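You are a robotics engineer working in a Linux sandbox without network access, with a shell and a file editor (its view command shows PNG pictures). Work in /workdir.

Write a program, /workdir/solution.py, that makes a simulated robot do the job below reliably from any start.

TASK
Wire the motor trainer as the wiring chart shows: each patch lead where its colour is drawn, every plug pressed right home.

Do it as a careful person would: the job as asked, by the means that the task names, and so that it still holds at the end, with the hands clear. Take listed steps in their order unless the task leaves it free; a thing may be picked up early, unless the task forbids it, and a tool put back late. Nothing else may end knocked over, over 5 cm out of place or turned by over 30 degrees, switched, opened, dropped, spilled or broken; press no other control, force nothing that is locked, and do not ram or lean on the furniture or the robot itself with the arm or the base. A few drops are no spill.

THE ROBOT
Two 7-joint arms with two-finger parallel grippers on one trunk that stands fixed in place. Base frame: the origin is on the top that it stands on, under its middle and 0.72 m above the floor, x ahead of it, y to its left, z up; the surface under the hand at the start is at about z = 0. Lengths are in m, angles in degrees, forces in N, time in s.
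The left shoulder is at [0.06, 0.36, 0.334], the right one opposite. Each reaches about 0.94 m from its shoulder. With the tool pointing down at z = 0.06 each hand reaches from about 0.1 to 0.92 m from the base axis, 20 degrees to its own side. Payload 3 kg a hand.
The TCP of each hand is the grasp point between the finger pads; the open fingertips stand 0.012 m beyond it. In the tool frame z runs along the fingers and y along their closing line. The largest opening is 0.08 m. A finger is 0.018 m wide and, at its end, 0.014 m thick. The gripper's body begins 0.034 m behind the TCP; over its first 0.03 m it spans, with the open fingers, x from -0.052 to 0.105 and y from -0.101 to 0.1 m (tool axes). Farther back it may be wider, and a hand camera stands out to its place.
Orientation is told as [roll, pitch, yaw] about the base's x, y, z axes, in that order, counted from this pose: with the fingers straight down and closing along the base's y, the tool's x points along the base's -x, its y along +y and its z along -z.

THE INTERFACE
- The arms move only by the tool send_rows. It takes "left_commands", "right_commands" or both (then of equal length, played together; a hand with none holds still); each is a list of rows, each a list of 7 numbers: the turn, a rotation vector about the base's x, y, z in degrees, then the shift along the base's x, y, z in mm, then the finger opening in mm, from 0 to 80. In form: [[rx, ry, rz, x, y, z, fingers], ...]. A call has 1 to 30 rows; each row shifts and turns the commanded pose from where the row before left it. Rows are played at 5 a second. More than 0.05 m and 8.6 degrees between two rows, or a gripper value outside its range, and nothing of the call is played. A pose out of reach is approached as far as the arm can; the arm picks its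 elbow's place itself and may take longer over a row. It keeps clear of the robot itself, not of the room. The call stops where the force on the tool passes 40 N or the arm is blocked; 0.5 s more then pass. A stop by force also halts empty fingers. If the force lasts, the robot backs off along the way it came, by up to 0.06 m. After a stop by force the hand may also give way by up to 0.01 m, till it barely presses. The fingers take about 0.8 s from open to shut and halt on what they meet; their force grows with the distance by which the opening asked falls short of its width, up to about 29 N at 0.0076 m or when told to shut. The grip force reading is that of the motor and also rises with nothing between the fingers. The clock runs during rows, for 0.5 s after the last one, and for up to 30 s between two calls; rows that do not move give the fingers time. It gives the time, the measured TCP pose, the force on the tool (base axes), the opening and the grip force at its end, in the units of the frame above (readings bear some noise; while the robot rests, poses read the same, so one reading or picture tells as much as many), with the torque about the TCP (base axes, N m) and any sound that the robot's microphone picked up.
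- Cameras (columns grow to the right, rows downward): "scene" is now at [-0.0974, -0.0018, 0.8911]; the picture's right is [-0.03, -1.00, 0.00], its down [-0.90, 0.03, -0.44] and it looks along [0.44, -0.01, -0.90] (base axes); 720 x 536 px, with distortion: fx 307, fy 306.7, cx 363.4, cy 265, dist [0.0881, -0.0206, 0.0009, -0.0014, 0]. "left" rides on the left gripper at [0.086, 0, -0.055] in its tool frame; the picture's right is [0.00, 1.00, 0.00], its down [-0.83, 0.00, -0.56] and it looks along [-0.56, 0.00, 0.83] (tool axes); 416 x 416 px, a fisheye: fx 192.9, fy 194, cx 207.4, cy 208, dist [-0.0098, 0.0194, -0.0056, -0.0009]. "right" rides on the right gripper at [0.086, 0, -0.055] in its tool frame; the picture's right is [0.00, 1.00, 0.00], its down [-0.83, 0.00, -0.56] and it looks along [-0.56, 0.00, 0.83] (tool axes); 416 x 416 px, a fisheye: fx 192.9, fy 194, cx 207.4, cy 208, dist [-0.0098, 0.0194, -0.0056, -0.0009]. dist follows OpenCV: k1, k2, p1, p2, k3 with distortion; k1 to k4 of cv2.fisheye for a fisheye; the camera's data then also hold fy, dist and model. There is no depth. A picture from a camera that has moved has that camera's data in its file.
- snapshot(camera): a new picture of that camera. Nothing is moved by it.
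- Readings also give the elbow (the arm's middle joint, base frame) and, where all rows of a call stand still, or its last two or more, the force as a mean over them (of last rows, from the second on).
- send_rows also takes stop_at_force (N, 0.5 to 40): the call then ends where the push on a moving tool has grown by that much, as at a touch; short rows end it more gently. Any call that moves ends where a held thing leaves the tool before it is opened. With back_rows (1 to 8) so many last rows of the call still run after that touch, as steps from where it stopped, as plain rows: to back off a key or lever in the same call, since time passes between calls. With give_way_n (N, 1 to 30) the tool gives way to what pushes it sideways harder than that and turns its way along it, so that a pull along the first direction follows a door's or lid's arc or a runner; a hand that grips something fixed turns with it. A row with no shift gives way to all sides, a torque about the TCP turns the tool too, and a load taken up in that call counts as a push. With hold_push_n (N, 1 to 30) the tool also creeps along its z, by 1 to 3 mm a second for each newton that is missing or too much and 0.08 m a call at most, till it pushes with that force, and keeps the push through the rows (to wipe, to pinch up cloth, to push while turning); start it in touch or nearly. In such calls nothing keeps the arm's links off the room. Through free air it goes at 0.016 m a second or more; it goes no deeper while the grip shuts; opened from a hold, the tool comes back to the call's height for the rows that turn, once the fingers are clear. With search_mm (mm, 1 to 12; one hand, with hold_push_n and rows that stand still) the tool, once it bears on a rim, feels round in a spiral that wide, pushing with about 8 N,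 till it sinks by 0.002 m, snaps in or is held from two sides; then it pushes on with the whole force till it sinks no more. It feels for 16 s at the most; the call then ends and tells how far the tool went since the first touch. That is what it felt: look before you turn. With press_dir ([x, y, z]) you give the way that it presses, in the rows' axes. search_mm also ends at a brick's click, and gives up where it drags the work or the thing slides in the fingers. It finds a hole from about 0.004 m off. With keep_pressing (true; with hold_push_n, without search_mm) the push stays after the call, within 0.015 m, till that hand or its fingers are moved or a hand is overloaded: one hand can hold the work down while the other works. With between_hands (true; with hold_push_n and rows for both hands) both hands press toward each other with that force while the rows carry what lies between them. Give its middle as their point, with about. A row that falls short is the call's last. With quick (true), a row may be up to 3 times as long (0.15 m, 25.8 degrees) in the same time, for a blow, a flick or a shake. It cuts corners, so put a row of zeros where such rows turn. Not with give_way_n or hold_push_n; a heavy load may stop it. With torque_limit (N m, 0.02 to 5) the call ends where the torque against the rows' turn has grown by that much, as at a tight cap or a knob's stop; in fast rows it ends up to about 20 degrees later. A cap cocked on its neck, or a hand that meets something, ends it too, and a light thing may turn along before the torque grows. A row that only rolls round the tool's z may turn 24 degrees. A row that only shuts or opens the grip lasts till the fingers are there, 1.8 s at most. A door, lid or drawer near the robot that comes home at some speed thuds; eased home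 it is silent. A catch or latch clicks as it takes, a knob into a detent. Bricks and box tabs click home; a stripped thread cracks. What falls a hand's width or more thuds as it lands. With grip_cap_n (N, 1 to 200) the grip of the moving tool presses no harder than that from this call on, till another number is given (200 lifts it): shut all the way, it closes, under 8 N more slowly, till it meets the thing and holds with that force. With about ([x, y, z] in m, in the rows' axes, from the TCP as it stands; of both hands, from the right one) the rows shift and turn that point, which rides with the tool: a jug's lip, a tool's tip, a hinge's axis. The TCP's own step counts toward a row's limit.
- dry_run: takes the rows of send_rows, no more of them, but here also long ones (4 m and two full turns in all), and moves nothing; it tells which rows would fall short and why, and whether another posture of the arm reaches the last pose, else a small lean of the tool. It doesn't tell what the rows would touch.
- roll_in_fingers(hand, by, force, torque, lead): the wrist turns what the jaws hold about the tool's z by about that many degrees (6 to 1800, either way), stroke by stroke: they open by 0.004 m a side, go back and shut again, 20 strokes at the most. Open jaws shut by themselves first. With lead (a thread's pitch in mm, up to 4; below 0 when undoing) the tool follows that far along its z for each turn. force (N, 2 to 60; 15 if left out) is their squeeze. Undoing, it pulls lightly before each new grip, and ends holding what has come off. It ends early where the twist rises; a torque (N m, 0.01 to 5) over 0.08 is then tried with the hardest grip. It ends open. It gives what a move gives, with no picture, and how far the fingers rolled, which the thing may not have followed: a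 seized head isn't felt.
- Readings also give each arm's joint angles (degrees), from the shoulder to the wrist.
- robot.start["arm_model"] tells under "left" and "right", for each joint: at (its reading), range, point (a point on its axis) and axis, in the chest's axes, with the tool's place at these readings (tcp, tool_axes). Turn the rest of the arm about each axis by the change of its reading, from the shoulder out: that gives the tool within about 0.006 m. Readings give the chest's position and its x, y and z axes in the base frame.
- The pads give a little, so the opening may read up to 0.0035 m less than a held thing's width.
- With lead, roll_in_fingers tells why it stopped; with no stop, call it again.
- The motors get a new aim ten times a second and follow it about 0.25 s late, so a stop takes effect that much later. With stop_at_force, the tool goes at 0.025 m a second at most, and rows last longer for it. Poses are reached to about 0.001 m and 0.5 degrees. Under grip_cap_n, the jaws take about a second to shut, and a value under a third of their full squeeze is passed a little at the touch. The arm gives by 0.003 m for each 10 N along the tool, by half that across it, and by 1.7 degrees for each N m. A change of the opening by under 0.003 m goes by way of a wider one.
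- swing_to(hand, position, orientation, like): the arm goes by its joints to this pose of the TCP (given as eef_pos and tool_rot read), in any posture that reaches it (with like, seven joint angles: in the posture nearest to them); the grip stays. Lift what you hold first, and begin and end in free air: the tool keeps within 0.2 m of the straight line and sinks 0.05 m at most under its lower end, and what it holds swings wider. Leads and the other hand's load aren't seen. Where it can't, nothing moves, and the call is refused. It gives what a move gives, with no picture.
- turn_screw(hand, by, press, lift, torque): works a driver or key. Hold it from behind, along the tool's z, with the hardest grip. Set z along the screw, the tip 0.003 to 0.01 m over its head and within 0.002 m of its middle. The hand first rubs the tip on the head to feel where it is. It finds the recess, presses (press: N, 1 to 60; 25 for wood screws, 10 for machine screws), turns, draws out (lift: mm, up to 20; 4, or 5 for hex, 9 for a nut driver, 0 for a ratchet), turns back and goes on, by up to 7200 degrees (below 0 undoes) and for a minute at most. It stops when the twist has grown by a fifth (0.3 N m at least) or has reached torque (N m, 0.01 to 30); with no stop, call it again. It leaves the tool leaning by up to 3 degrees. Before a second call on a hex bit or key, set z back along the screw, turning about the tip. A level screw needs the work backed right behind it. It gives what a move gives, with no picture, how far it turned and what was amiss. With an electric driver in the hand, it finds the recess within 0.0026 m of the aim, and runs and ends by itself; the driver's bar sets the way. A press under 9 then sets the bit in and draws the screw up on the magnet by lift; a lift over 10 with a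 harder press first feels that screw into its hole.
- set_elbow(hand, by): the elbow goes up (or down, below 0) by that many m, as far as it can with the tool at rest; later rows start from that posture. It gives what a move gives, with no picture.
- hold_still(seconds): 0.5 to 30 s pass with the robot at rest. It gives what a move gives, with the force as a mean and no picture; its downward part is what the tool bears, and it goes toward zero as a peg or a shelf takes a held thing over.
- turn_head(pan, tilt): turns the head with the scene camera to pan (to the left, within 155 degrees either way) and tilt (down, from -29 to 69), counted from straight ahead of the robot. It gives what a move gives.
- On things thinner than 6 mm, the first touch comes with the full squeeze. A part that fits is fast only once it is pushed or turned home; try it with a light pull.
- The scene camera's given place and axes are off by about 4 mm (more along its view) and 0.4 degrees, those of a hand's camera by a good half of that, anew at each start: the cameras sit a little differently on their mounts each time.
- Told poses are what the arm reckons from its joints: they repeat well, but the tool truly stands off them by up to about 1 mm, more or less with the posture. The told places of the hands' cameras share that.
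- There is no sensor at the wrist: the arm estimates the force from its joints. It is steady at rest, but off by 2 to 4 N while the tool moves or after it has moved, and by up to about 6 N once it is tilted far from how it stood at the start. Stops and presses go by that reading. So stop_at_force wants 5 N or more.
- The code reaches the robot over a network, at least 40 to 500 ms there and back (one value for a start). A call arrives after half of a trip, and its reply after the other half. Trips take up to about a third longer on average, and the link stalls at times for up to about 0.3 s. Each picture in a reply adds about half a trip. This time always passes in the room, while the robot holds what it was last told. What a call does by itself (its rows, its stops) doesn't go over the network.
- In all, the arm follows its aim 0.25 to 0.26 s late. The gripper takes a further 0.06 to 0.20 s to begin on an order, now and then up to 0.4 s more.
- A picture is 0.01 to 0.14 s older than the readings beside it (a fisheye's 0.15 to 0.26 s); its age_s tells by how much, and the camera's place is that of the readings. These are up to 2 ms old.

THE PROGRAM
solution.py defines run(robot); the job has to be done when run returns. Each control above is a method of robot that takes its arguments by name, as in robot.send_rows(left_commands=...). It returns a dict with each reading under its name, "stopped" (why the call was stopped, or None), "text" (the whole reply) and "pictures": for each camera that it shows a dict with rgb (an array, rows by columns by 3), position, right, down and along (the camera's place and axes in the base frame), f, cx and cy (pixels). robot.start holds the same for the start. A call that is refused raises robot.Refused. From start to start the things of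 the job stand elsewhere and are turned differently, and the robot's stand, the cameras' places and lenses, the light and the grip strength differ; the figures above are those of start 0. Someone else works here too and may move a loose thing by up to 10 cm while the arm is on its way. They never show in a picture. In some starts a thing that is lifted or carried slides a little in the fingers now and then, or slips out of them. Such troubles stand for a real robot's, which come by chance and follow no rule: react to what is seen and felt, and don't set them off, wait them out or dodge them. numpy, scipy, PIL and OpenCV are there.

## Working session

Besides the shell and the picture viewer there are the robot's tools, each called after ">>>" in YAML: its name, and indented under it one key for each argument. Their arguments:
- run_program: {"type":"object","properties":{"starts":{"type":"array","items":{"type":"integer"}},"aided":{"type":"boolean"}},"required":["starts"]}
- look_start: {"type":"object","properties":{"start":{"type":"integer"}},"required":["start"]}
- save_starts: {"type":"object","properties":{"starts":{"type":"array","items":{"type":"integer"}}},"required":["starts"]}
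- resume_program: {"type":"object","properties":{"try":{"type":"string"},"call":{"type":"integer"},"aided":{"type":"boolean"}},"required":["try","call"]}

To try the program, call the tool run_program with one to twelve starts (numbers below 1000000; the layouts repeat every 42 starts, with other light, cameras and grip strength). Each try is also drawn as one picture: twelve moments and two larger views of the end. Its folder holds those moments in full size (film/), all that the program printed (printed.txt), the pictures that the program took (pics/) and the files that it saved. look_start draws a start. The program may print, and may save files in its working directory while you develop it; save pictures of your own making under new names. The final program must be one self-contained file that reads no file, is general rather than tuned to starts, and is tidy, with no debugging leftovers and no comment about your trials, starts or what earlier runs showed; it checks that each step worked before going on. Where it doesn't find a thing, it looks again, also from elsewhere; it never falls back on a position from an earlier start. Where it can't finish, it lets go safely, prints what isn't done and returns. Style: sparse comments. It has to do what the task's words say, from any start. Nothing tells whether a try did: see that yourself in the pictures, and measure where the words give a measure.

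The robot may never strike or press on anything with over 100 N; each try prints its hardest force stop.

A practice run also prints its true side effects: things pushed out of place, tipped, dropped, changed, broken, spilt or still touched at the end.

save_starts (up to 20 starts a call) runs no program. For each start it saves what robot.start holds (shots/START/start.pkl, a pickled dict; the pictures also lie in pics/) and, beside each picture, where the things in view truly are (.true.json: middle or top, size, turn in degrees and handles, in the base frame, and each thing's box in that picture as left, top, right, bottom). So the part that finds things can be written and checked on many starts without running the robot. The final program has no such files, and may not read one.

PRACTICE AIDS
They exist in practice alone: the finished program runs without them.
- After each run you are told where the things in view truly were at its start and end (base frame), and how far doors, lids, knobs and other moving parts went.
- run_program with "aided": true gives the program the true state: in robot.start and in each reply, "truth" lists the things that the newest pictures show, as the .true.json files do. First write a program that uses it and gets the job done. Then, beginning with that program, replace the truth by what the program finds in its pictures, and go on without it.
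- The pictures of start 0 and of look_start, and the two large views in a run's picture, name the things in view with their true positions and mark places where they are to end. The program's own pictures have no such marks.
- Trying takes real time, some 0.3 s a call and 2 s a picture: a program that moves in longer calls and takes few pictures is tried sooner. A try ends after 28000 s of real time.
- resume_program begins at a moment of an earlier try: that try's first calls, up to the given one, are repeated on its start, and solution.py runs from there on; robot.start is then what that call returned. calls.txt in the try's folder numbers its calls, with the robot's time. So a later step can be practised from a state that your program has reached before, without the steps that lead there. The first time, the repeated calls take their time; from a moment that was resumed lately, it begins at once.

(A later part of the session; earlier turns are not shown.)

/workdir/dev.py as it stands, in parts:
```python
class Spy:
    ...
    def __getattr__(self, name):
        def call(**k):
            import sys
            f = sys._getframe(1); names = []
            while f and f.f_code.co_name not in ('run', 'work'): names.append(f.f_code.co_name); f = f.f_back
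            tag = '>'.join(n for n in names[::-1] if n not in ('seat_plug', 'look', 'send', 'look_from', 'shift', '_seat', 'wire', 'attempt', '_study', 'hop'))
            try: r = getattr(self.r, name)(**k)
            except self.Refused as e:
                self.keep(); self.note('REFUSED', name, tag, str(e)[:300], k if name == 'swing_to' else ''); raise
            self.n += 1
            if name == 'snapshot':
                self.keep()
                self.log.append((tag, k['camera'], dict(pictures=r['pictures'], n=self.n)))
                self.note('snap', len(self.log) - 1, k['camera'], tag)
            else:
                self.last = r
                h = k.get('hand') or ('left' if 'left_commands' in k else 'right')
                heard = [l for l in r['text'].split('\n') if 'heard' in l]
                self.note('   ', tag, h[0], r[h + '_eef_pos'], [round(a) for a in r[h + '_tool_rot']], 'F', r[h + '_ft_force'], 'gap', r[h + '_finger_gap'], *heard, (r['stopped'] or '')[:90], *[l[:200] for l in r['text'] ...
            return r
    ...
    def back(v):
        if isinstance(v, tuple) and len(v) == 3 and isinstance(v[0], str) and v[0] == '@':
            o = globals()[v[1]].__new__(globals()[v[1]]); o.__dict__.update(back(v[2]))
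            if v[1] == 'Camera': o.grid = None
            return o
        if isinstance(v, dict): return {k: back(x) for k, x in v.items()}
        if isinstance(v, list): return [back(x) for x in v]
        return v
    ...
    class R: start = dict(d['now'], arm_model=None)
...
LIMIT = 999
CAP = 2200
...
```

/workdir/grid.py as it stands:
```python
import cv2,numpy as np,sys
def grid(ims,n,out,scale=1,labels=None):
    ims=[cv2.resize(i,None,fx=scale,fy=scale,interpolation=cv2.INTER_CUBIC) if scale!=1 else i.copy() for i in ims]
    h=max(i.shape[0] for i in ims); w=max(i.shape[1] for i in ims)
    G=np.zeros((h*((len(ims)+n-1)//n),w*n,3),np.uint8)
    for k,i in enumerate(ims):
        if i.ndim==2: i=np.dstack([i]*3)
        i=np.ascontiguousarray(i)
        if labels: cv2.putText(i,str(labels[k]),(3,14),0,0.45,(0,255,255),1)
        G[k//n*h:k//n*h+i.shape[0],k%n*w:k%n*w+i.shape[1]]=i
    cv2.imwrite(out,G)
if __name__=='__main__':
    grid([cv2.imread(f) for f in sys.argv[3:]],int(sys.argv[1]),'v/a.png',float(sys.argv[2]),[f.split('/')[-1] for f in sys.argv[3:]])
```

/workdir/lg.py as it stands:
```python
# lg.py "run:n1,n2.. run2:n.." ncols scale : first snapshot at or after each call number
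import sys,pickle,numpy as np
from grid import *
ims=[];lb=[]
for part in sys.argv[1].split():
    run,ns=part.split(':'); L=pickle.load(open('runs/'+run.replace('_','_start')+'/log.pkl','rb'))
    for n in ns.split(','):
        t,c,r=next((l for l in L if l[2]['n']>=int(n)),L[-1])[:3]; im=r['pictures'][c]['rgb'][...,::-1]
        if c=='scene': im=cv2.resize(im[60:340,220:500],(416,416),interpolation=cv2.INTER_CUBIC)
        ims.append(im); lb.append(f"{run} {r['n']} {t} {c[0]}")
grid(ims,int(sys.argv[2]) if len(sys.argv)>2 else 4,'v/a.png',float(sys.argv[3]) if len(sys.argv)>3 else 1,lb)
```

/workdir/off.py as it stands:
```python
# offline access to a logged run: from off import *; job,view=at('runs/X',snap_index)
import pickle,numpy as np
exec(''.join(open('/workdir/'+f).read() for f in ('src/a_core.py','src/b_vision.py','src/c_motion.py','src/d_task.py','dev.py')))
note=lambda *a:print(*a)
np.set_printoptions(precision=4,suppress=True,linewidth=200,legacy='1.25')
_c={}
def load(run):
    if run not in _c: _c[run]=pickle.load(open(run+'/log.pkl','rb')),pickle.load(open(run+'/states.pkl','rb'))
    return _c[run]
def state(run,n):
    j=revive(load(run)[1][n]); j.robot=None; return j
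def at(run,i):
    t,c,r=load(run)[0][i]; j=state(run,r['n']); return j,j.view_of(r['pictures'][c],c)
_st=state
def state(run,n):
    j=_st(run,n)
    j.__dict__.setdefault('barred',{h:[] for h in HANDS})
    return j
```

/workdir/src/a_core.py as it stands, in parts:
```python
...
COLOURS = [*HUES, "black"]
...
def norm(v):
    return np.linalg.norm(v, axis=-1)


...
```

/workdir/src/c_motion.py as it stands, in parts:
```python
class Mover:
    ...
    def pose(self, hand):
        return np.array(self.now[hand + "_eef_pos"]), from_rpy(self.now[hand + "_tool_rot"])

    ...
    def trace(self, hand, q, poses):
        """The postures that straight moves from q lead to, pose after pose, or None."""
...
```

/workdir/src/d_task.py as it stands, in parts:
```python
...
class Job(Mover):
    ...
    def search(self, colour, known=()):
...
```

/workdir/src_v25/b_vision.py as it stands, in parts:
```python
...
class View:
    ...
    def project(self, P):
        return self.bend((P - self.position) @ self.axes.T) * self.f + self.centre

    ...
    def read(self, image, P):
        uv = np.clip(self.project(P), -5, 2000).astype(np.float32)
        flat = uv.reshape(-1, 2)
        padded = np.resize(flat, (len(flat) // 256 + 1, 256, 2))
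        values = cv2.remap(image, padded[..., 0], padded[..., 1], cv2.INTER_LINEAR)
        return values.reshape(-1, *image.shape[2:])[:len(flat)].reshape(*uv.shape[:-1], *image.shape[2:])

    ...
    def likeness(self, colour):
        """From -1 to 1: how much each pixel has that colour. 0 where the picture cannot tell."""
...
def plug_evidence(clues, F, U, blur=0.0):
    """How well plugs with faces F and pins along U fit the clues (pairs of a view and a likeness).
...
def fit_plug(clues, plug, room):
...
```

>>> run_program:
  starts: [3,10,13,14]

```text
start 3: the program ran to its end; ended at 307 s after 184 calls; force stops 0; side effects: none; picture: runs/026_start3/film.png
truly, at the start (base frame, m): red patch lead middle [0.25, 0.145, 0.003]; red banana plug middle [0.18, 0.099, 0.006], turned -69.0 degrees; red banana plug middle [0.191, 0.071, 0.006], turned -69.0 degrees; black patch lead middle [0.325, 0.184, 0.003]; black banana plug middle [0.248, 0.234, 0.006], turned -119.0 degrees; black banana plug middle [0.234, 0.208, 0.006], turned -119.0 degrees; yellow patch lead middle [0.318, 0.275, 0.003]; yellow banana plug middle [0.251, 0.341, 0.006], turned -125.0 degrees; yellow banana plug middle [0.233, 0.316, 0.006], turned -125.0 degrees; blue patch lead middle [0.256, -0.12, 0.003]; blue banana plug middle [0.165, -0.093, 0.006], turned -87.0 degrees; blue banana plug middle [0.167, -0.123, 0.006], turned -87.0 degrees; green patch lead middle [0.349, -0.183, 0.003]; green banana plug middle [0.259, -0.157, 0.006], turned -97.0 degrees; green banana plug middle [0.255, -0.187, 0.006], turned -97.0 degrees; orange patch lead middle [0.502, -0.256, 0.002]
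truly, at the end (base frame, m): red patch lead middle [0.411, 0.175, 0.035]; red banana plug middle [0.425, 0.098, 0.045], turned 0.0 degrees; red banana plug middle [0.506, 0.253, 0.006], turned 92.0 degrees; black patch lead middle [0.328, 0.185, 0.003]; black banana plug middle [0.248, 0.233, 0.006], turned -118.0 degrees; black banana plug middle [0.238, 0.212, 0.006], turned -119.0 degrees; yellow patch lead middle [0.318, 0.275, 0.003]; yellow banana plug middle [0.251, 0.341, 0.006], turned -125.0 degrees; yellow banana plug middle [0.233, 0.316, 0.006], turned -125.0 degrees; blue patch lead middle [0.256, -0.12, 0.003]; blue banana plug middle [0.165, -0.093, 0.006], turned -87.0 degrees; blue banana plug middle [0.167, -0.123, 0.006], turned -87.0 degrees; green patch lead middle [0.389, -0.025, 0.072]; green banana plug middle [0.355, -0.002, 0.045], turned -149.0 degrees; green banana plug middle [0.381, -0.064, 0.045], turned -166.0 degrees; orange patch lead middle [0.502, -0.255, 0.002]

start 10: the program ran to its end; ended at 313 s after 207 calls; force stops 0; side effects: none; picture: runs/026_start10/film.png
truly, at the start (base frame, m): red patch lead middle [0.274, 0.161, 0.003]; red banana plug middle [0.213, 0.14, 0.006], turned -107.0 degrees; red banana plug middle [0.204, 0.112, 0.006], turned -107.0 degrees; black patch lead middle [0.322, 0.242, 0.003]; black banana plug middle [0.229, 0.248, 0.006], turned -85.0 degrees; black banana plug middle [0.232, 0.218, 0.006], turned -85.0 degrees; yellow patch lead middle [0.385, 0.367, 0.003]; yellow banana plug middle [0.293, 0.353, 0.006], turned -73.0 degrees; yellow banana plug middle [0.302, 0.325, 0.006], turned -73.0 degrees; blue patch lead middle [0.267, -0.122, 0.003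]; blue banana plug middle [0.184, -0.078, 0.006], turned -100.0 degrees; blue banana plug middle [0.179, -0.108, 0.006], turned -100.0 degrees; green patch lead middle [0.485, -0.186, 0.003]; green banana plug middle [0.392, -0.204, 0.006], turned -65.0 degrees; green banana plug middle [0.405, -0.231, 0.006], turned -65.0 degrees; orange patch lead middle [0.321, -0.319, 0.002]
truly, at the end (base frame, m): red patch lead middle [0.398, 0.092, 0.065]; red banana plug middle [0.425, 0.042, 0.045], turned -34.0 degrees; black patch lead middle [0.322, 0.242, 0.003]; black banana plug middle [0.229, 0.248, 0.006], turned -85.0 degrees; black banana plug middle [0.232, 0.218, 0.006], turned -85.0 degrees; yellow patch lead middle [0.385, 0.367, 0.003]; yellow banana plug middle [0.293, 0.353, 0.006], turned -73.0 degrees; yellow banana plug middle [0.302, 0.325, 0.006], turned -73.0 degrees; blue patch lead middle [0.268, -0.038, 0.04]; blue banana plug middle [0.213, 0.003, 0.008], turned -142.0 degrees; blue banana plug middle [0.337, -0.064, 0.045], turned -165.0 degrees; green patch lead middle [0.485, -0.191, 0.003]; green banana plug middle [0.392, -0.204, 0.006], turned -65.0 degrees; green banana plug middle [0.401, -0.229, 0.006], turned -75.0 degrees; orange patch lead middle [0.321, -0.319, 0.002]; orange banana plug middle [0.207, -0.287, 0.006], turned -98.0 degrees
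no free way for the right arm

start 13: the program ran to its end; ended at 294 s after 195 calls; force stops 0; side effects: none; picture: runs/026_start13/film.png
truly, at the start (base frame, m): red patch lead middle [0.474, 0.192, 0.003]; red banana plug middle [0.384, 0.204, 0.006], turned -87.0 degrees; red banana plug middle [0.385, 0.174, 0.006], turned -87.0 degrees; black patch lead middle [0.242, 0.155, 0.003]; black banana plug middle [0.152, 0.146, 0.006], turned -86.0 degrees; black banana plug middle [0.155, 0.117, 0.006], turned -86.0 degrees; yellow patch lead middle [0.319, 0.254, 0.003]; yellow banana plug middle [0.226, 0.243, 0.006], turned -74.0 degrees; yellow banana plug middle [0.235, 0.215, 0.006], turned -74.0 degrees; blue patch lead middle [0.311, -0.124, 0.003]; blue banana plug middle [0.217, -0.132, 0.006], turned -56.0 degrees; blue banana plug middle [0.234, -0.156, 0.006], turned -56.0 degrees; green patch lead middle [0.462, -0.244, 0.003]; green banana plug middle [0.378, -0.203, 0.006], turned -107.0 degrees; green banana plug middle [0.369, -0.231, 0.006], turned -107.0 degrees; orange patch lead middle [0.483, -0.323, 0.002]
truly, at the end (base frame, m): red patch lead middle [0.452, 0.074, 0.065]; red banana plug middle [0.425, 0.098, 0.045], turned 14.0 degrees; red banana plug middle [0.425, 0.042, 0.045], turned -12.0 degrees; black patch lead middle [0.242, 0.155, 0.003]; black banana plug middle [0.152, 0.146, 0.006], turned -86.0 degrees; black banana plug middle [0.155, 0.117, 0.006], turned -86.0 degrees; yellow patch lead middle [0.319, 0.254, 0.003]; yellow banana plug middle [0.226, 0.243, 0.006], turned -74.0 degrees; yellow banana plug middle [0.235, 0.215, 0.006], turned -74.0 degrees; blue patch lead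 middle [0.332, -0.136, 0.039]; blue banana plug middle [0.337, -0.064, 0.045], turned -165.0 degrees; blue banana plug middle [0.431, -0.17, 0.006], turned -119.0 degrees; green patch lead middle [0.462, -0.244, 0.003]; green banana plug middle [0.378, -0.203, 0.006], turned -107.0 degrees; green banana plug middle [0.369, -0.23, 0.006], turned -107.0 degrees; orange patch lead middle [0.483, -0.323, 0.002]

start 14: the program ran to its end; ended at 291 s after 183 calls; force stops 0; side effects: none; picture: runs/026_start14/film.png
truly, at the start (base frame, m): red patch lead middle [0.28, 0.183, 0.003]; red banana plug middle [0.193, 0.148, 0.006], turned -58.0 degrees; red banana plug middle [0.208, 0.122, 0.006], turned -58.0 degrees; black patch lead middle [0.362, 0.27, 0.003]; black banana plug middle [0.269, 0.275, 0.006], turned -84.0 degrees; black banana plug middle [0.272, 0.245, 0.006], turned -84.0 degrees; yellow patch lead middle [0.333, 0.369, 0.003]; yellow banana plug middle [0.242, 0.348, 0.006], turned -68.0 degrees; yellow banana plug middle [0.254, 0.32, 0.006], turned -68.0 degrees; blue patch lead middle [0.278, -0.119, 0.003]; blue banana plug middle [0.2, -0.074, 0.006], turned -79.0 degrees; blue banana plug middle [0.206, -0.104, 0.006], turned -79.0 degrees; green patch lead middle [0.47, -0.248, 0.003]; green banana plug middle [0.388, -0.203, 0.006], turned -110.0 degrees; green banana plug middle [0.378, -0.232, 0.006], turned -109.0 degrees; orange patch lead middle [0.351, -0.226, 0.002]
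truly, at the end (base frame, m): red patch lead middle [0.28, 0.183, 0.003]; red banana plug middle [0.193, 0.148, 0.006], turned -58.0 degrees; red banana plug middle [0.208, 0.122, 0.006], turned -58.0 degrees; black patch lead middle [0.416, 0.182, 0.03]; black banana plug middle [0.387, 0.317, 0.006], turned -167.0 degrees; black banana plug middle [0.387, 0.098, 0.045], turned 0.0 degrees; yellow patch lead middle [0.333, 0.369, 0.003]; yellow banana plug middle [0.242, 0.348, 0.006], turned -68.0 degrees; yellow banana plug middle [0.254, 0.32, 0.006], turned -68.0 degrees; blue patch lead middle [0.382, -0.019, 0.068]; blue banana plug middle [0.403, -0.002, 0.045], turned 152.0 degrees; blue banana plug middle [0.337, -0.064, 0.045], turned -178.0 degrees; green patch lead middle [0.47, -0.248, 0.003]; green banana plug middle [0.388, -0.203, 0.006], turned -110.0 degrees; green banana plug middle [0.378, -0.232, 0.007], turned -109.0 degrees; orange patch lead middle [0.351, -0.223, 0.002]
```

```bash
cd /workdir && python3 t17.py 026 all; for s in 3 10 13 14; do grep -h -e 'snap .*hand_over' -e 'snap .*feel_home' -e TROUBLE runs/026_start$s/trace.txt | sed -e 's/ [0-9]*r\]/]/' | cut -c1-70 | tr '\n' ';'; echo; done
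```

```text
12 take-overs; clean 12 second 4 clean second 4
x [-1.2  1.1  2.2  2.7  3.7] felt [-2.6  -1.3  -0.75  1.12  1.5 ] short [-0.2  -0.19  0.1   0.2   0.2 ] first press direct 0.83 gap [0.0108 0.0108 0.0112 0.0115 0.0115]
[61 101s] snap 13 right hand_over;[74 130s] snap 14 right insert>feel_home;[107 178s] snap 18 left hand_over;[118 198s] snap 19 left insert>feel_home;[154 256s] snap 23 left hand_over;[167 283s] snap 24 left insert>feel_home;
[56 83s] snap 13 left hand_over;[69 109s] snap 14 left insert>feel_home;[103 155s] snap 18 right hand_over;[114 174s] snap 19 right insert>feel_home;[149 228s] snap 23 right hand_over;[163 254s] snap 24 right insert>feel_home;[192 293s] TROUBLE no free way for the right arm;
[55 83s] snap 13 left hand_over;[68 108s] snap 14 left insert>feel_home;[100 150s] snap 18 right hand_over;[111 170s] snap 19 right insert>feel_home;[148 227s] snap 23 right hand_over;[161 254s] snap 24 right insert>feel_home;
[59 94s] snap 13 right hand_over;[73 122s] snap 14 right insert>feel_home;[108 171s] snap 19 left hand_over;[121 198s] snap 20 left insert>feel_home;[158 251s] snap 24 left hand_over;[169 272s] snap 25 left insert>feel_home;
```

```bash
cd /workdir && python3 lg.py "026_3:74,118,167 026_10:69,114,163 026_13:68,111,161 026_14:73,121,169" 4 0.9
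```

```text
(no output)
```

View /workdir/v/a.png

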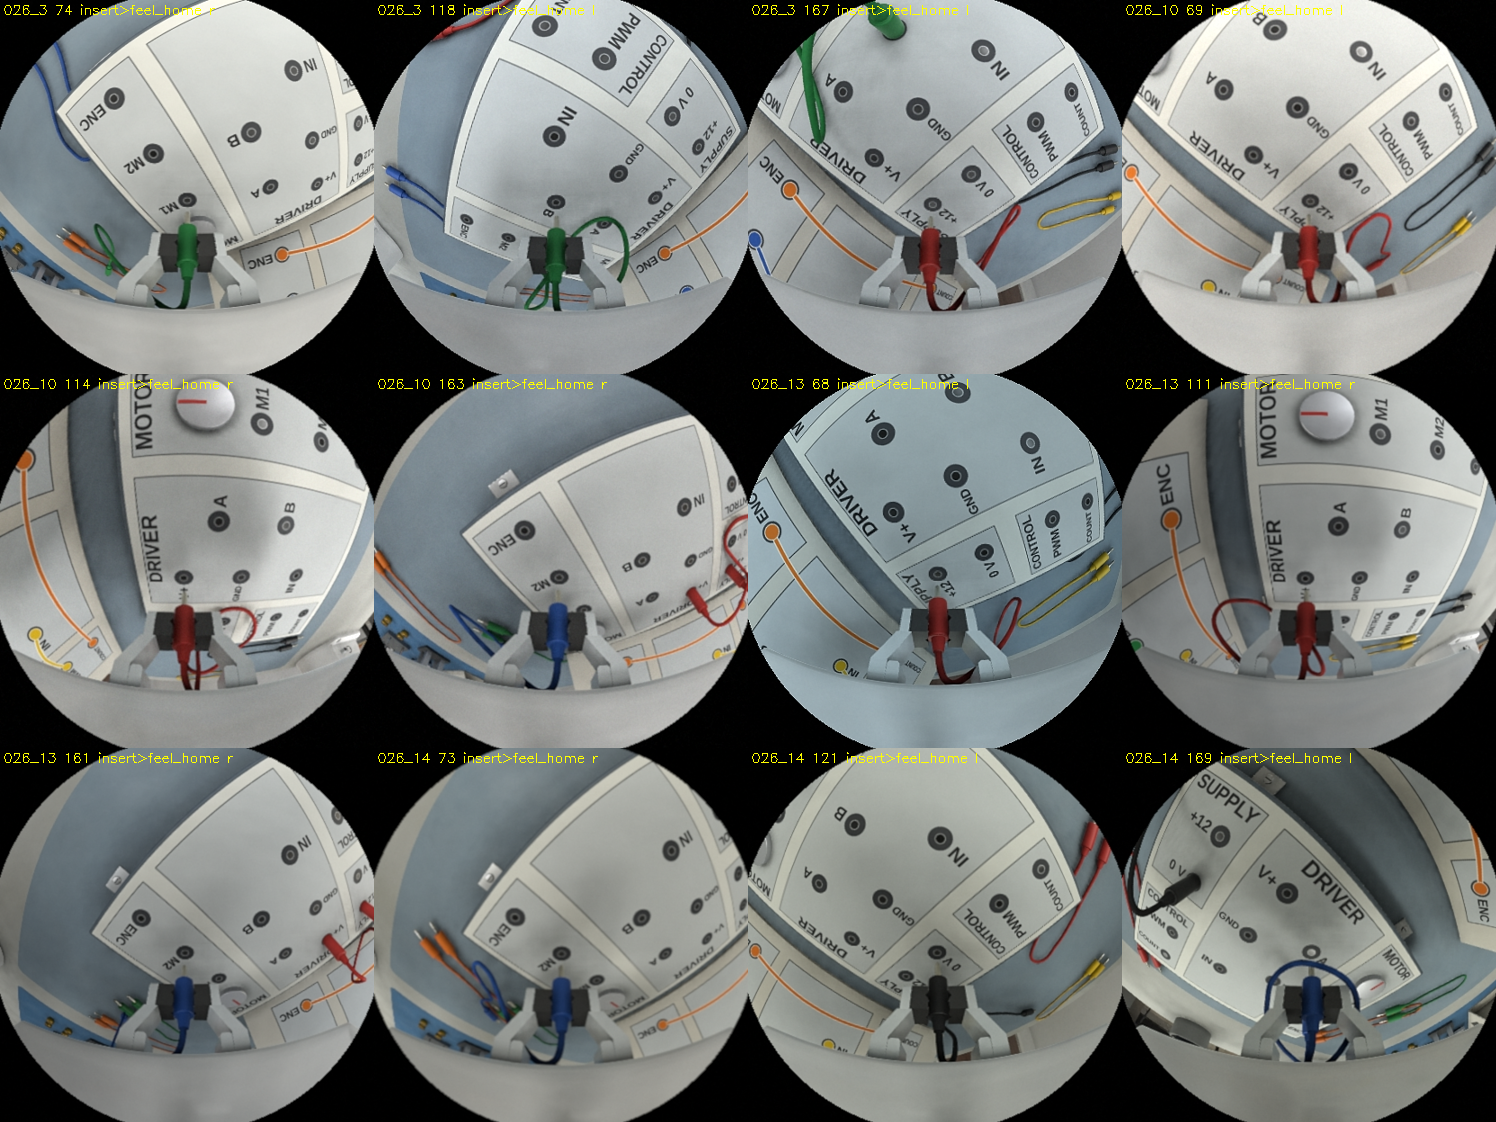

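```bash
cd /workdir
for s in 0 2 3 4 5 9 12 14 16 18 22 27; do echo "== $s"; awk '/=====/{exit} /CROSS|snap/{print}' runs/025_start$s/trace.txt | grep -A1 CROSS | sed -e 's/ [0-9]*s [0-9]*r\]/]/' | tr '\n' ' ' | sed -e 's/look_from//g' -e 's/ -- / /g'; echo; done; cat grid.py
```

```text
== 0
[38] CROSS red yellow [0.3001 0.2039 0.003 ] [41] snap 11 right  [41] CROSS orange red [0.2999 0.2054 0.003 ] [44] snap 12 right  [44] CROSS orange yellow [0.3021 0.2025 0.003 ] [47] snap 13 right  [47] CROSS black red [0.3423 0.2185 0.003 ] [50] snap 14 right  [50] CROSS black orange [0.322 0.22  0.003] [53] snap 15 right  [53] CROSS black blue [ 0.2931 -0.1188  0.003 ] [56] snap 16 right  [56] CROSS black yellow [0.205  0.2609 0.003 ] [59] snap 17 right  
== 2
[38] CROSS green orange [ 0.3925 -0.2525  0.003 ] [41] snap 11 right  [41] CROSS blue green [nan nan nan] [41] CROSS black yellow [0.4523 0.3111 0.003 ] [47] snap 12 left  [47] CROSS black blue [nan nan nan] [47] CROSS black red [0.3657 0.2245 0.003 ] [50] snap 13 left  
== 3
[38] CROSS blue green [nan nan nan] [38] CROSS black red [0.276  0.1863 0.003 ] [41] snap 11 right  
== 4
[38] CROSS orange yellow [0.429  0.4233 0.003 ] [44] snap 11 left  [44] CROSS blue orange [ 0.3086 -0.1529  0.003 ] [48] snap 12 left  [48] CROSS blue green [ 0.3675 -0.1852  0.003 ] [51] snap 13 left  
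== 5
[38] CROSS green orange [ 0.3915 -0.1995  0.003 ] [41] snap 11 right  [41] CROSS black red [0.2693 0.1743 0.003 ] [44] snap 12 right  [44] CROSS black blue [ 0.3932 -0.1187  0.003 ] [47] snap 13 right  
== 9
[39] CROSS blue green [ 0.2714 -0.1404  0.003 ] [42] snap 11 right  [42] CROSS black red [0.2059 0.1445 0.003 ] [45] snap 12 right  
== 12

== 14
[38] CROSS green orange [ 0.3963 -0.23    0.003 ] [41] snap 11 right  [41] CROSS black blue [ 0.2821 -0.1183  0.003 ] [45] snap 12 right  
== 16
[39] CROSS blue green [ 0.242  -0.0655  0.003 ] [42] snap 11 right  [42] CROSS black red [0.2815 0.2556 0.003 ] [45] snap 12 right  [45] CROSS black green [ 0.3433 -0.0638  0.003 ] [48] snap 13 right  
== 18
[38] CROSS black yellow [0.2537 0.2286 0.003 ] [41] snap 11 right  [41] CROSS black blue [ 0.3109 -0.1159  0.003 ] [45] snap 12 right  
== 22
[38] CROSS blue green [ 0.2851 -0.1447  0.003 ] [41] snap 11 right  [41] CROSS black yellow [0.2558 0.2613 0.003 ] [45] snap 12 right  [45] CROSS black blue [ 0.2808 -0.1188  0.003 ] [48] snap 13 right  [48] CROSS black green [ 0.3115 -0.1177  0.003 ] [51] snap 14 right  
== 27
[38] CROSS blue green [ 0.1997 -0.0728  0.003 ] [41] snap 11 right  [41] CROSS black green [ 0.2295 -0.0694  0.003 ] [44] snap 12 right  [44] CROSS black red [0.2841 0.2538 0.003 ] [47] snap 13 right  
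import cv2,numpy as np,sys
def grid(ims,n,out,scale=1,labels=None):
    ims=[cv2.resize(i,None,fx=scale,fy=scale,interpolation=cv2.INTER_CUBIC) if scale!=1 else i.copy() for i in ims]
    h=max(i.shape[0] for i in ims); w=max(i.shape[1] for i in ims)
    G=np.zeros((h*((len(ims)+n-1)//n),w*n,3),np.uint8)
    for k,i in enumerate(ims):
        if i.ndim==2: i=np.dstack([i]*3)
        i=np.ascontiguousarray(i)
        if labels: cv2.putText(i,str(labels[k]),(3,14),0,0.45,(0,255,255),1)
        G[k//n*h:k//n*h+i.shape[0],k%n*w:k%n*w+i.shape[1]]=i
    cv2.imwrite(out,G)
if __name__=='__main__':
    grid([cv2.imread(f) for f in sys.argv[3:]],int(sys.argv[1]),'v/a.png',float(sys.argv[2]),[f.split('/')[-1] for f in sys.argv[3:]])
```

```bash
cd /workdir && cat > t22.py <<'E'
# over/under test on logged views
from off import *
from grid import grid
import sys
def pieces(view, colour, room):
    like = np.minimum(view.likeness(colour), 1 - 2 * view.printed)
    mask = ((like > 0.1) & (view.depth > 0.07)).astype(np.uint8)
    count, parts, stats, _ = cv2.connectedComponentsWithStats(mask)
    core = cv2.erode((like > 0.5).astype(np.uint8), np.ones((2, 2), np.uint8)) > 0
    strong = np.bincount(parts[core], minlength=count)
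    keep = strong > 12
    keep[0] = False
    return parts * keep[parts]
def touching(a, b):
    near = cv2.dilate((b > 0).astype(np.uint8), np.ones((7, 7), np.uint8)) > 0
    return len(np.unique(a[near & (a > 0)]))
BGR=dict(red=(0,0,255),orange=(0,140,255),yellow=(0,255,255),green=(0,200,0),blue=(255,60,0),black=(255,255,255))
ims=[];lb=[]
for part in sys.argv[1].split():
    run,ns=part.split(':'); run='runs/'+run.replace('_','_start')
    for i in ns.split(','):
        j,v=at(run,int(i))
        P={c:pieces(v,c,j.room) for c in COLOURS}
        im=v.picture['rgb'][...,::-1].copy(); m=np.zeros_like(im)
        for c in COLOURS: m[P[c]>0]=BGR[c]
        res=[f"{a[:3]}{touching(P[a],P[b])}:{touching(P[b],P[a])}{b[:3]}" for a in COLOURS for b in COLOURS if a<b and touching(P[a],P[b])]
        print(run,i,res)
        ims+= [im[20:330,40:380],m[20:330,40:380]]; lb+=[part.split(':')[0]+' '+i,' '.join(res)]
grid(ims,int(sys.argv[2]),'v/a.png',float(sys.argv[3]),lb)
E
python3 t22.py "025_0:11 025_2:11,12 025_3:11 025_4:12,13 025_5:11,12 025_9:11,12 025_14:11 025_16:11" 6 0.85
```

```text
runs/025_start0 11 ['red1:3yel', 'bla1:1red']
runs/025_start2 11 ['gre1:1ora', 'blu4:2gre', 'bla1:1gre']
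runs/025_start2 12 ['bla1:1red', 'bla3:3yel']
runs/025_start3 11 ['bla1:3red']
runs/025_start4 12 ['blu3:1ora', 'bla4:1ora', 'bla3:2gre', 'bla4:3blu']
runs/025_start4 13 ['blu3:1ora', 'bla2:1ora', 'bla2:2gre', 'bla3:2blu']
runs/025_start5 11 ['gre1:3ora']
runs/025_start5 12 ['bla2:5red']
runs/025_start9 11 ['blu1:3gre', 'bla1:1gre', 'bla3:2blu']
runs/025_start9 12 ['bla6:1red']
runs/025_start14 11 ['gre1:2ora', 'bla1:1ora', 'bla1:1gre']
runs/025_start16 11 ['blu1:2gre', 'bla2:1blu']
```

View /workdir/v/a.png

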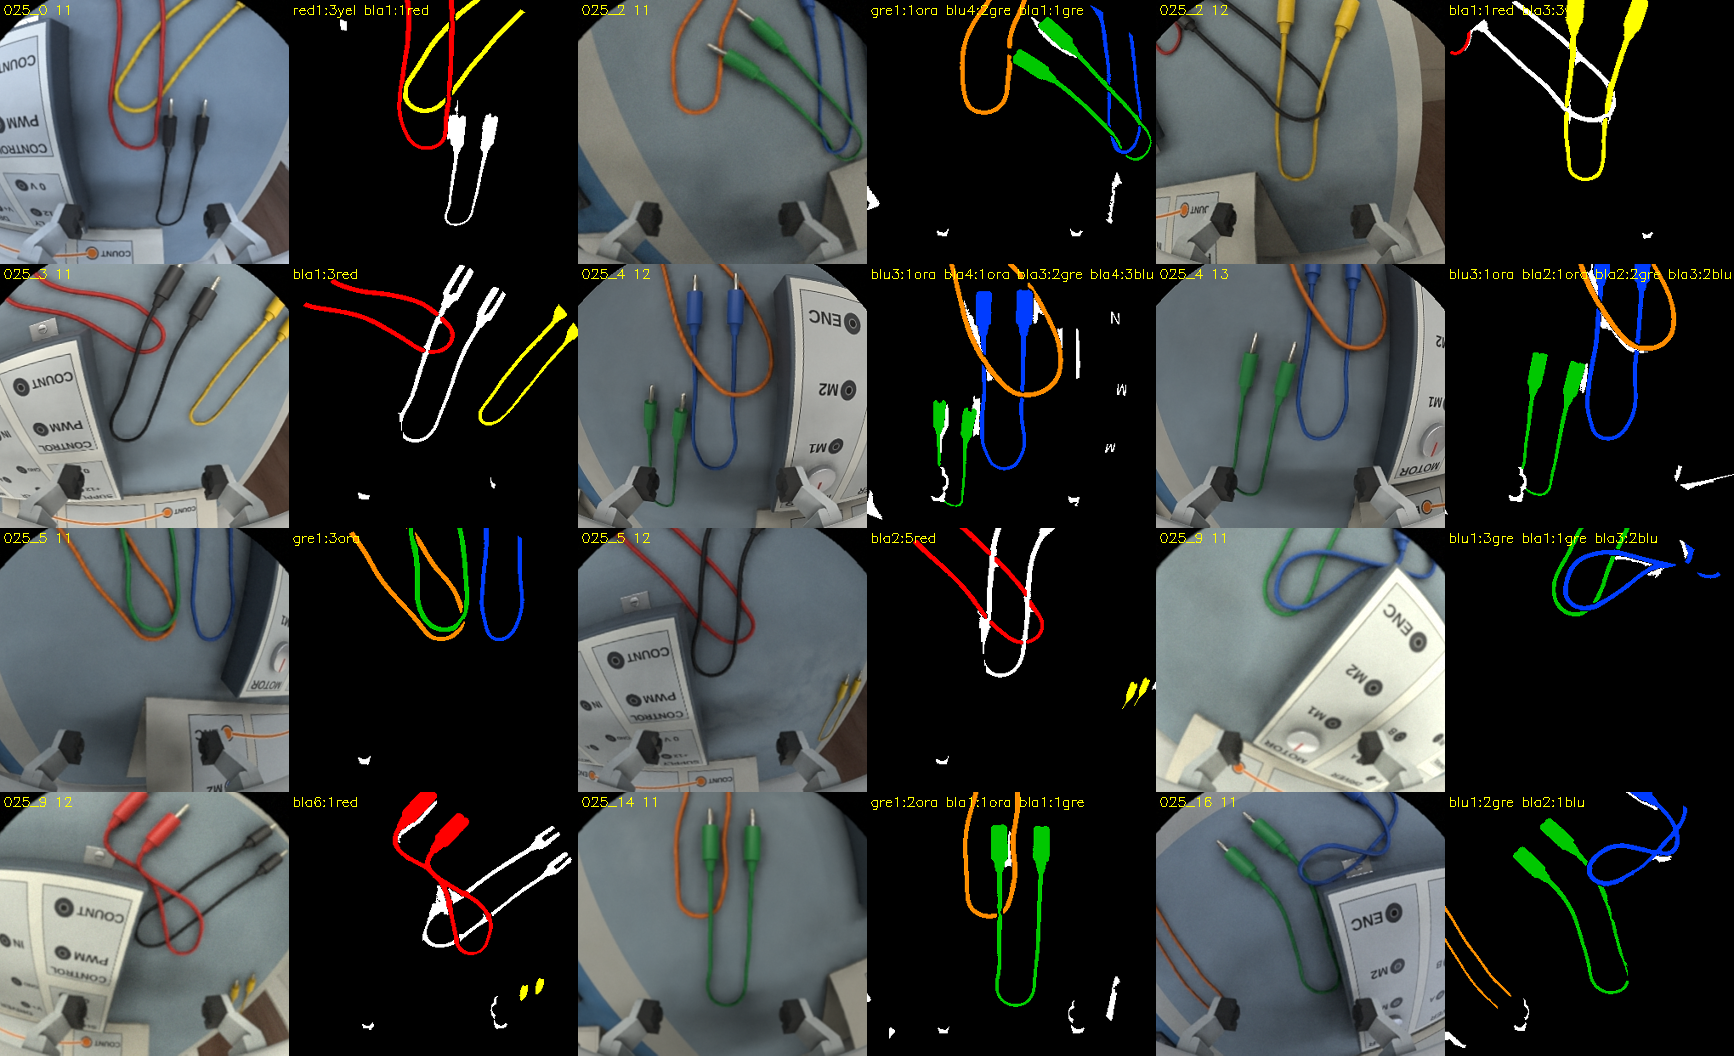

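```bash
cd /workdir && python3 t22.py "025_0:9,10 025_2:9,10 025_3:9 025_4:10 025_5:9,10 025_9:9,10 025_12:9,10 025_14:10 025_16:9,10 025_18:9,10 025_22:9,10 025_27:9,10" 6 0.8
```

```text
runs/025_start0 9 ['red1:2yel', 'bla1:1red', 'bla1:1yel']
runs/025_start0 10 ['bla1:1blu']
runs/025_start2 9 ['bla1:1yel']
runs/025_start2 10 ['bla1:1blu']
runs/025_start3 9 ['bla4:2red']
runs/025_start4 10 ['blu2:1ora']
runs/025_start5 9 ['blu1:1gre', 'bla1:2red']
runs/025_start5 10 ['gre1:1ora', 'bla1:1blu']
runs/025_start9 9 ['bla6:2red']
runs/025_start9 10 []
runs/025_start12 9 ['bla2:1red']
runs/025_start12 10 ['bla1:1red']
runs/025_start14 10 []
runs/025_start16 9 ['bla1:1red']
runs/025_start16 10 []
runs/025_start18 9 ['bla1:1red', 'bla2:2yel']
runs/025_start18 10 ['bla2:1yel']
runs/025_start22 9 ['bla1:1yel']
runs/025_start22 10 ['blu1:2gre', 'bla1:1blu']
runs/025_start27 9 ['bla2:1red']
runs/025_start27 10 ['blu1:2gre', 'bla1:1gre']
```

View /workdir/v/a.png

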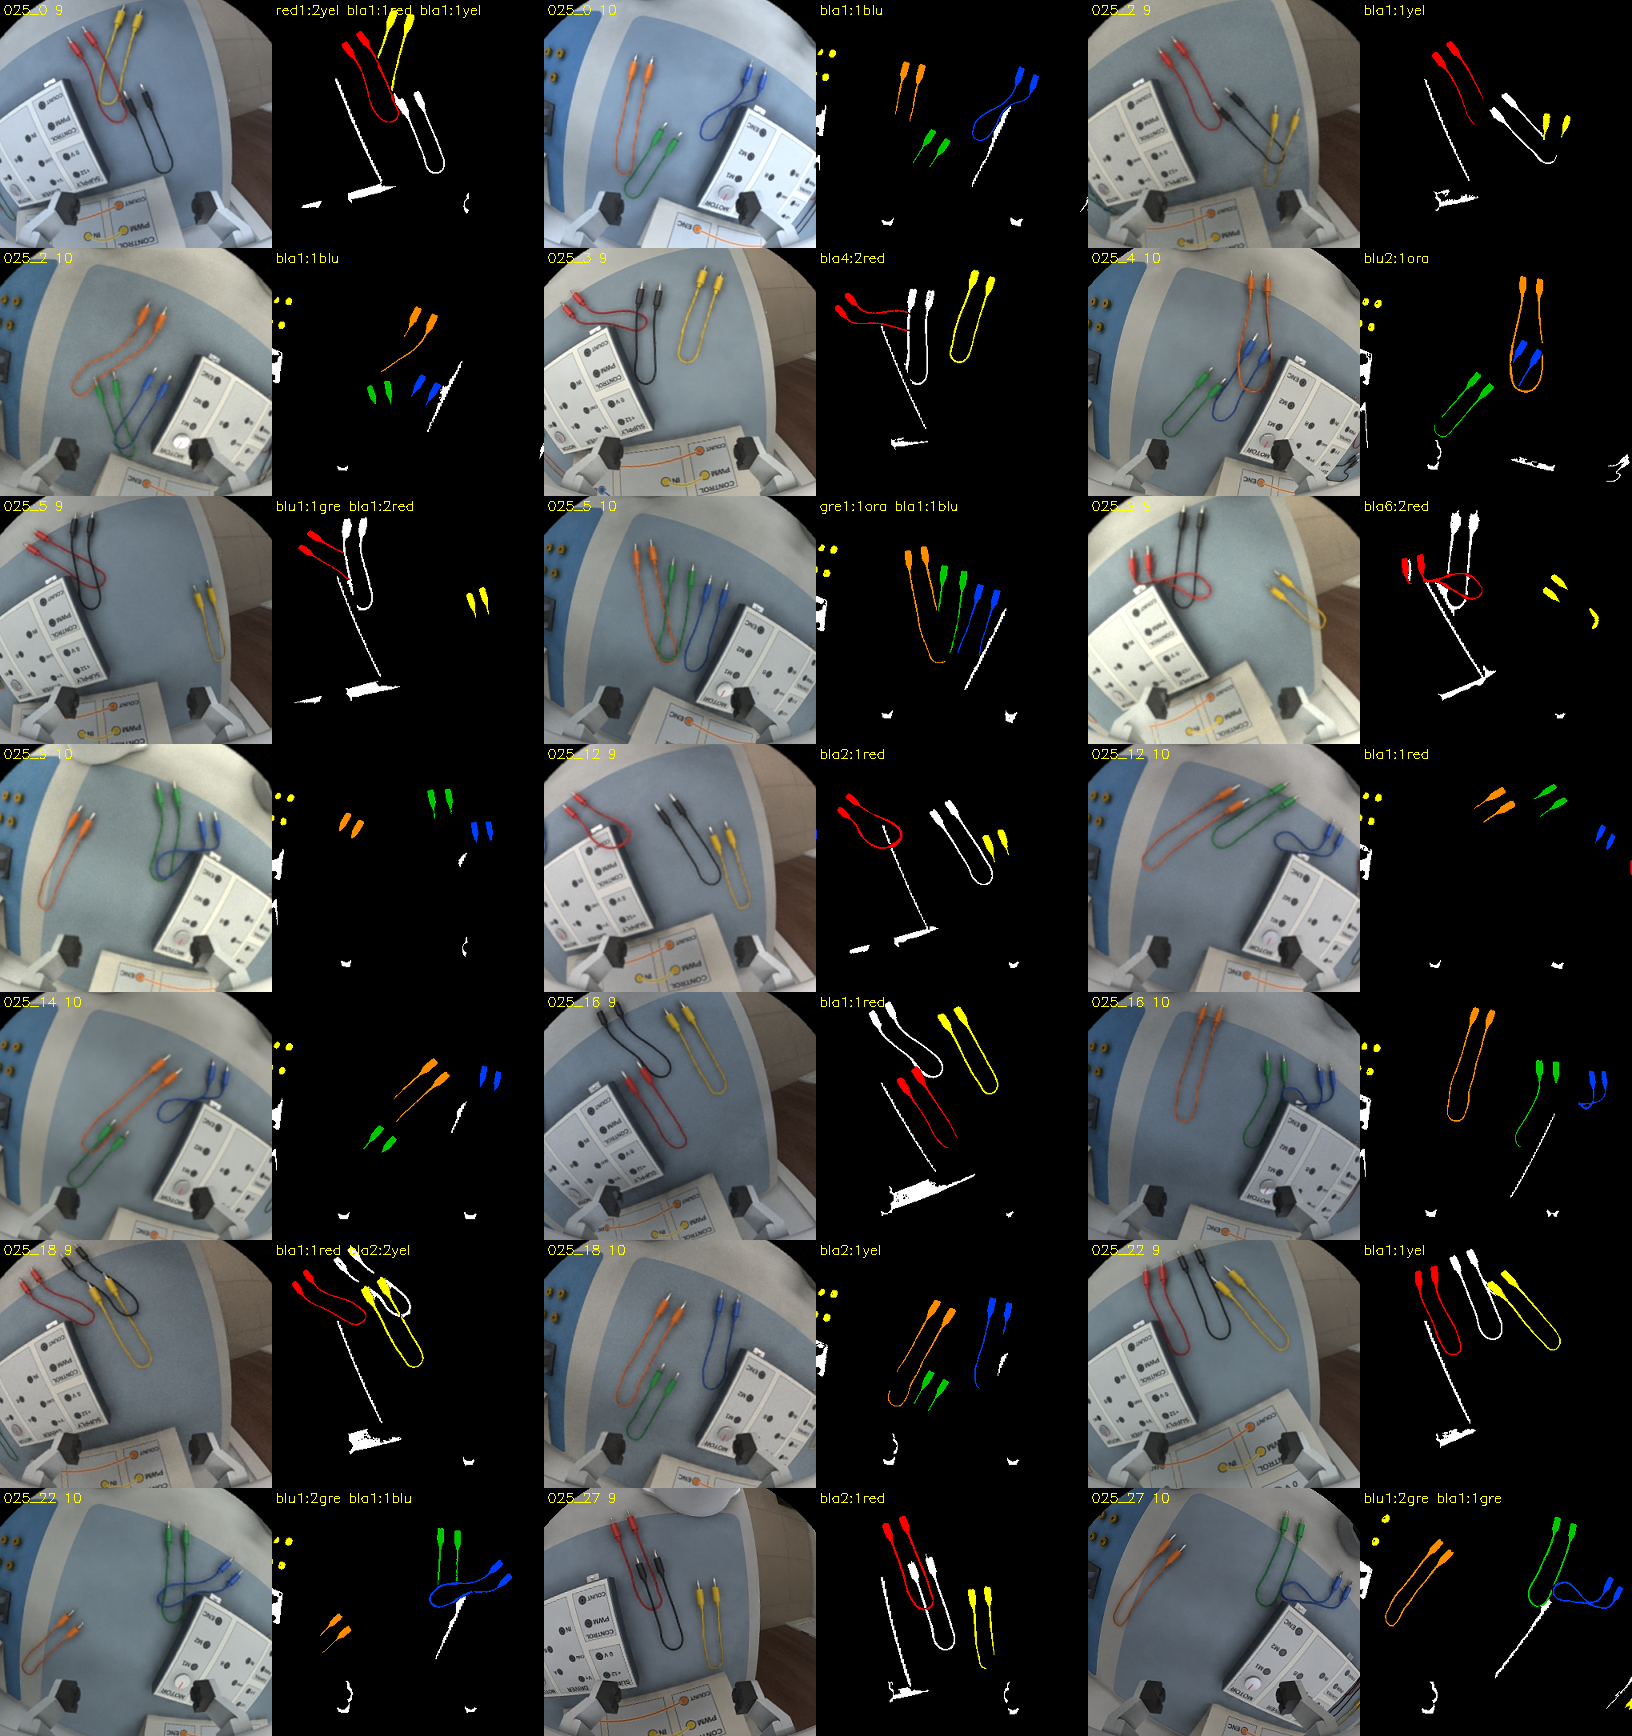

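```bash
cd /workdir && grep -h "not where it was" runs/025_start*/trace.txt | wc -l; for s in 0 2 3 4 5 9 12 14 16 18 22 27; do grep -h "TROUBLE" runs/025_start$s/trace.txt | sed -e 's/.*TROUBLE //' | sed -E 's/(red|black|yellow|blue|green|orange)/C/; s/(left|right)/H/; s/socket .*/socket/' ; done | sort | uniq -c | sort -rn
cat > t23.py <<'E'
# evidence of the aim_at views
from off import *
import sys,glob,re
from grid import grid
rows=[];ims=[];lb=[]
for run in sorted(glob.glob('runs/025_start*')):
    L,S=load(run)
    tr=open(run+'/trace.txt').read().split('\n')
    col={}; c=None
    for l in tr:
        if '=====' in l: c=l.split()[-1]
        m=re.search(r'snap (\d+) .*aim_at',l)
        if m: col[int(m[1])]=c
    for i,c in col.items():
        if c!='black': continue
        j,v=at(run,i)
        if not j.loose[c]: continue
        h=L[i][1]; p,R=j.pose(h)
        plug=min(j.loose[c],key=lambda q:norm(q.face-(p+0.06*R[:,2])))
        like=v.likeness(c)
        out=[]
        for k in (1,5,9):
            lk=cv2.morphologyEx(like,cv2.MORPH_CLOSE,cv2.getStructuringElement(cv2.MORPH_ELLIPSE,(k,k)))
            cl=[(v,lk)]
            f=fit_plug(cl,plug,j.room); t,m=plug_evidence(cl,f.face[None],f.pin[None]); out.append(round(t[0]/max(m[0],.5),2))
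        print(run[5:],i,L[i][2]['n'],out,plug.face)
        if out[0]<0.55:
            uv=v.project(plug.middle).astype(int); uv=np.clip(uv,70,345)
            cut=lambda a:a[uv[1]-70:uv[1]+70,uv[0]-70:uv[0]+70]
            ims+=[cut(v.picture['rgb'][...,::-1]),cut(np.dstack([(like*127+128).astype(np.uint8)]*3))]; lb+=[f'{run[14:]} {i}',str(out)]
    _c.clear() if '_c' in globals() else None
grid(ims,8,'v/a.png',1.4,lb)
E
python3 t23.py 2>&1 | tail -50
```

```text
18
     38 the H arm did not get where it was sent
     29 the fingers met something beside the C plug
     27 the C lead cannot be taken anywhere
     18 the C plug is not where it was
     18 no room to take the C plug
     16 the C plug was missed
     13 the held plug does not reach the trainer
      9 no free way for the H arm
      8 the hands met something
      5 the C plug could not be made out
      4 the C plug did not go into socket
      3 no place to look from
      2 a plug slid in the fingers
      1 the C plug was not taken over
      1 no room to let the C lead down
025_start16 21 104 [0.81, 0.83, 0.84] [0.1437 0.2313 0.0059]
025_start16 24 127 [0.37, 0.5, 0.55] [0.1728 0.1338 0.0055]
025_start16 26 140 [0.46, 0.56, 0.59] [0.1732 0.1331 0.0056]
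025_start16 34 188 [0.63, 0.71, 0.72] [0.1472 0.1052 0.0055]
025_start16 54 327 [0.6, 0.65, 0.64] [0.3895 0.2862 0.0056]
025_start16 76 515 [0.68, 0.81, 0.81] [0.3889 0.2866 0.0059]
025_start16 84 582 [0.69, 0.73, 0.76] [0.4335 0.2681 0.0056]
025_start18 20 106 [0.7, 0.75, 0.77] [0.3767 0.314  0.0055]
025_start18 47 343 [0.72, 0.74, 0.74] [0.434  0.3106 0.0057]
025_start2 55 321 [-0.4, -0.4, -0.4] [ 0.3735 -0.3142  0.0875]
025_start2 57 337 [0.37, 0.42, 0.59] [0.3406 0.2556 0.0055]
025_start2 59 352 [0.36, 0.39, 0.55] [0.3409 0.2554 0.0057]
025_start2 79 488 [0.44, 0.44, 0.53] [0.3439 0.2381 0.0056]
025_start2 145 1034 [0.42, 0.48, 0.56] [0.3763 0.1894 0.0057]
025_start2 287 2019 [0.46, 0.48, 0.65] [0.3435 0.2359 0.0057]
025_start2 292 2064 [0.74, 0.76, 0.76] [0.3722 0.2473 0.0059]
025_start22 28 163 [0.8, 0.81, 0.72] [0.1753 0.2207 0.0057]
025_start22 57 427 [0.73, 0.75, 0.77] [0.4118 0.2684 0.0055]
025_start27 15 56 [0.71, 0.72, 0.76] [0.2045 0.2434 0.0061]
025_start27 43 287 [0.8, 0.81, 0.83] [0.1963 0.2403 0.0078]
025_start27 72 526 [0.79, 0.82, 0.82] [0.3405 0.2431 0.0065]
025_start27 113 881 [0.86, 0.86, 0.87] [0.3736 0.2949 0.0065]
025_start27 117 920 [0.76, 0.8, 0.82] [0.3863 0.2559 0.0059]
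025_start27 121 958 [0.82, 0.86, 0.85] [0.3819 0.2658 0.0055]
025_start27 128 1024 [0.82, 0.84, 0.83] [0.3358 0.3123 0.0069]
025_start27 129 1027 [0.81, 0.82, 0.81] [0.3361 0.3126 0.0064]
025_start27 131 1048 [0.72, 0.77, 0.78] [0.3838 0.2541 0.0058]
025_start27 138 1104 [0.69, 0.68, 0.69] [0.3402 0.0786 0.0423]
025_start3 32 207 [0.79, 0.81, 0.8] [0.2261 0.2099 0.0056]
025_start3 48 349 [0.73, 0.77, 0.83] [0.383  0.1981 0.0055]
025_start4 58 406 [0.77, 0.78, 0.78] [0.3876 0.2481 0.007 ]
025_start4 66 465 [0.71, 0.79, 0.8] [0.4232 0.2367 0.0057]
025_start5 100 735 [0.8, 0.82, 0.82] [0.3581 0.3634 0.0055]
025_start5 110 828 [0.45, 0.69, 0.69] [0.3595 0.2017 0.011 ]
025_start5 112 839 [0.14, 0.25, 0.63] [0.3587 0.2082 0.0056]
025_start5 115 853 [0.5, 0.7, 0.67] [0.3579 0.2063 0.0059]
025_start5 127 923 [0.39, 0.41, 0.42] [0.4267 0.077  0.0405]
025_start5 128 926 [0.33, 0.72, 0.69] [0.3568 0.211  0.0056]
025_start5 130 940 [0.37, 0.37, 0.37] [0.3591 0.2146 0.0055]
025_start5 138 974 [0.51, 0.53, 0.52] [ 0.0783 -0.0231  0.1034]
025_start5 148 1034 [0.49, 0.58, 0.55] [0.4129 0.2038 0.0078]
025_start5 150 1048 [0.48, 0.66, 0.71] [0.4136 0.2048 0.0056]
025_start5 153 1068 [0.77, 0.8, 0.8] [0.4444 0.2197 0.0097]
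025_start9 20 106 [0.57, 0.58, 0.59] [0.1297 0.2344 0.0056]
025_start9 23 128 [0.69, 0.72, 0.72] [0.167  0.1199 0.006 ]
025_start9 45 291 [0.16, 0.16, 0.16] [0.367  0.1883 0.0056]
025_start9 73 524 [0.33, 0.35, 0.43] [0.3413 0.1776 0.0218]
025_start9 75 535 [-0.06, -0.01, 0.25] [0.3357 0.1865 0.0055]
025_start9 83 589 [0.64, 0.64, 0.64] [0.4172 0.2241 0.0059]
025_start9 86 612 [0.66, 0.68, 0.77] [0.3724 0.2789 0.0067]
```

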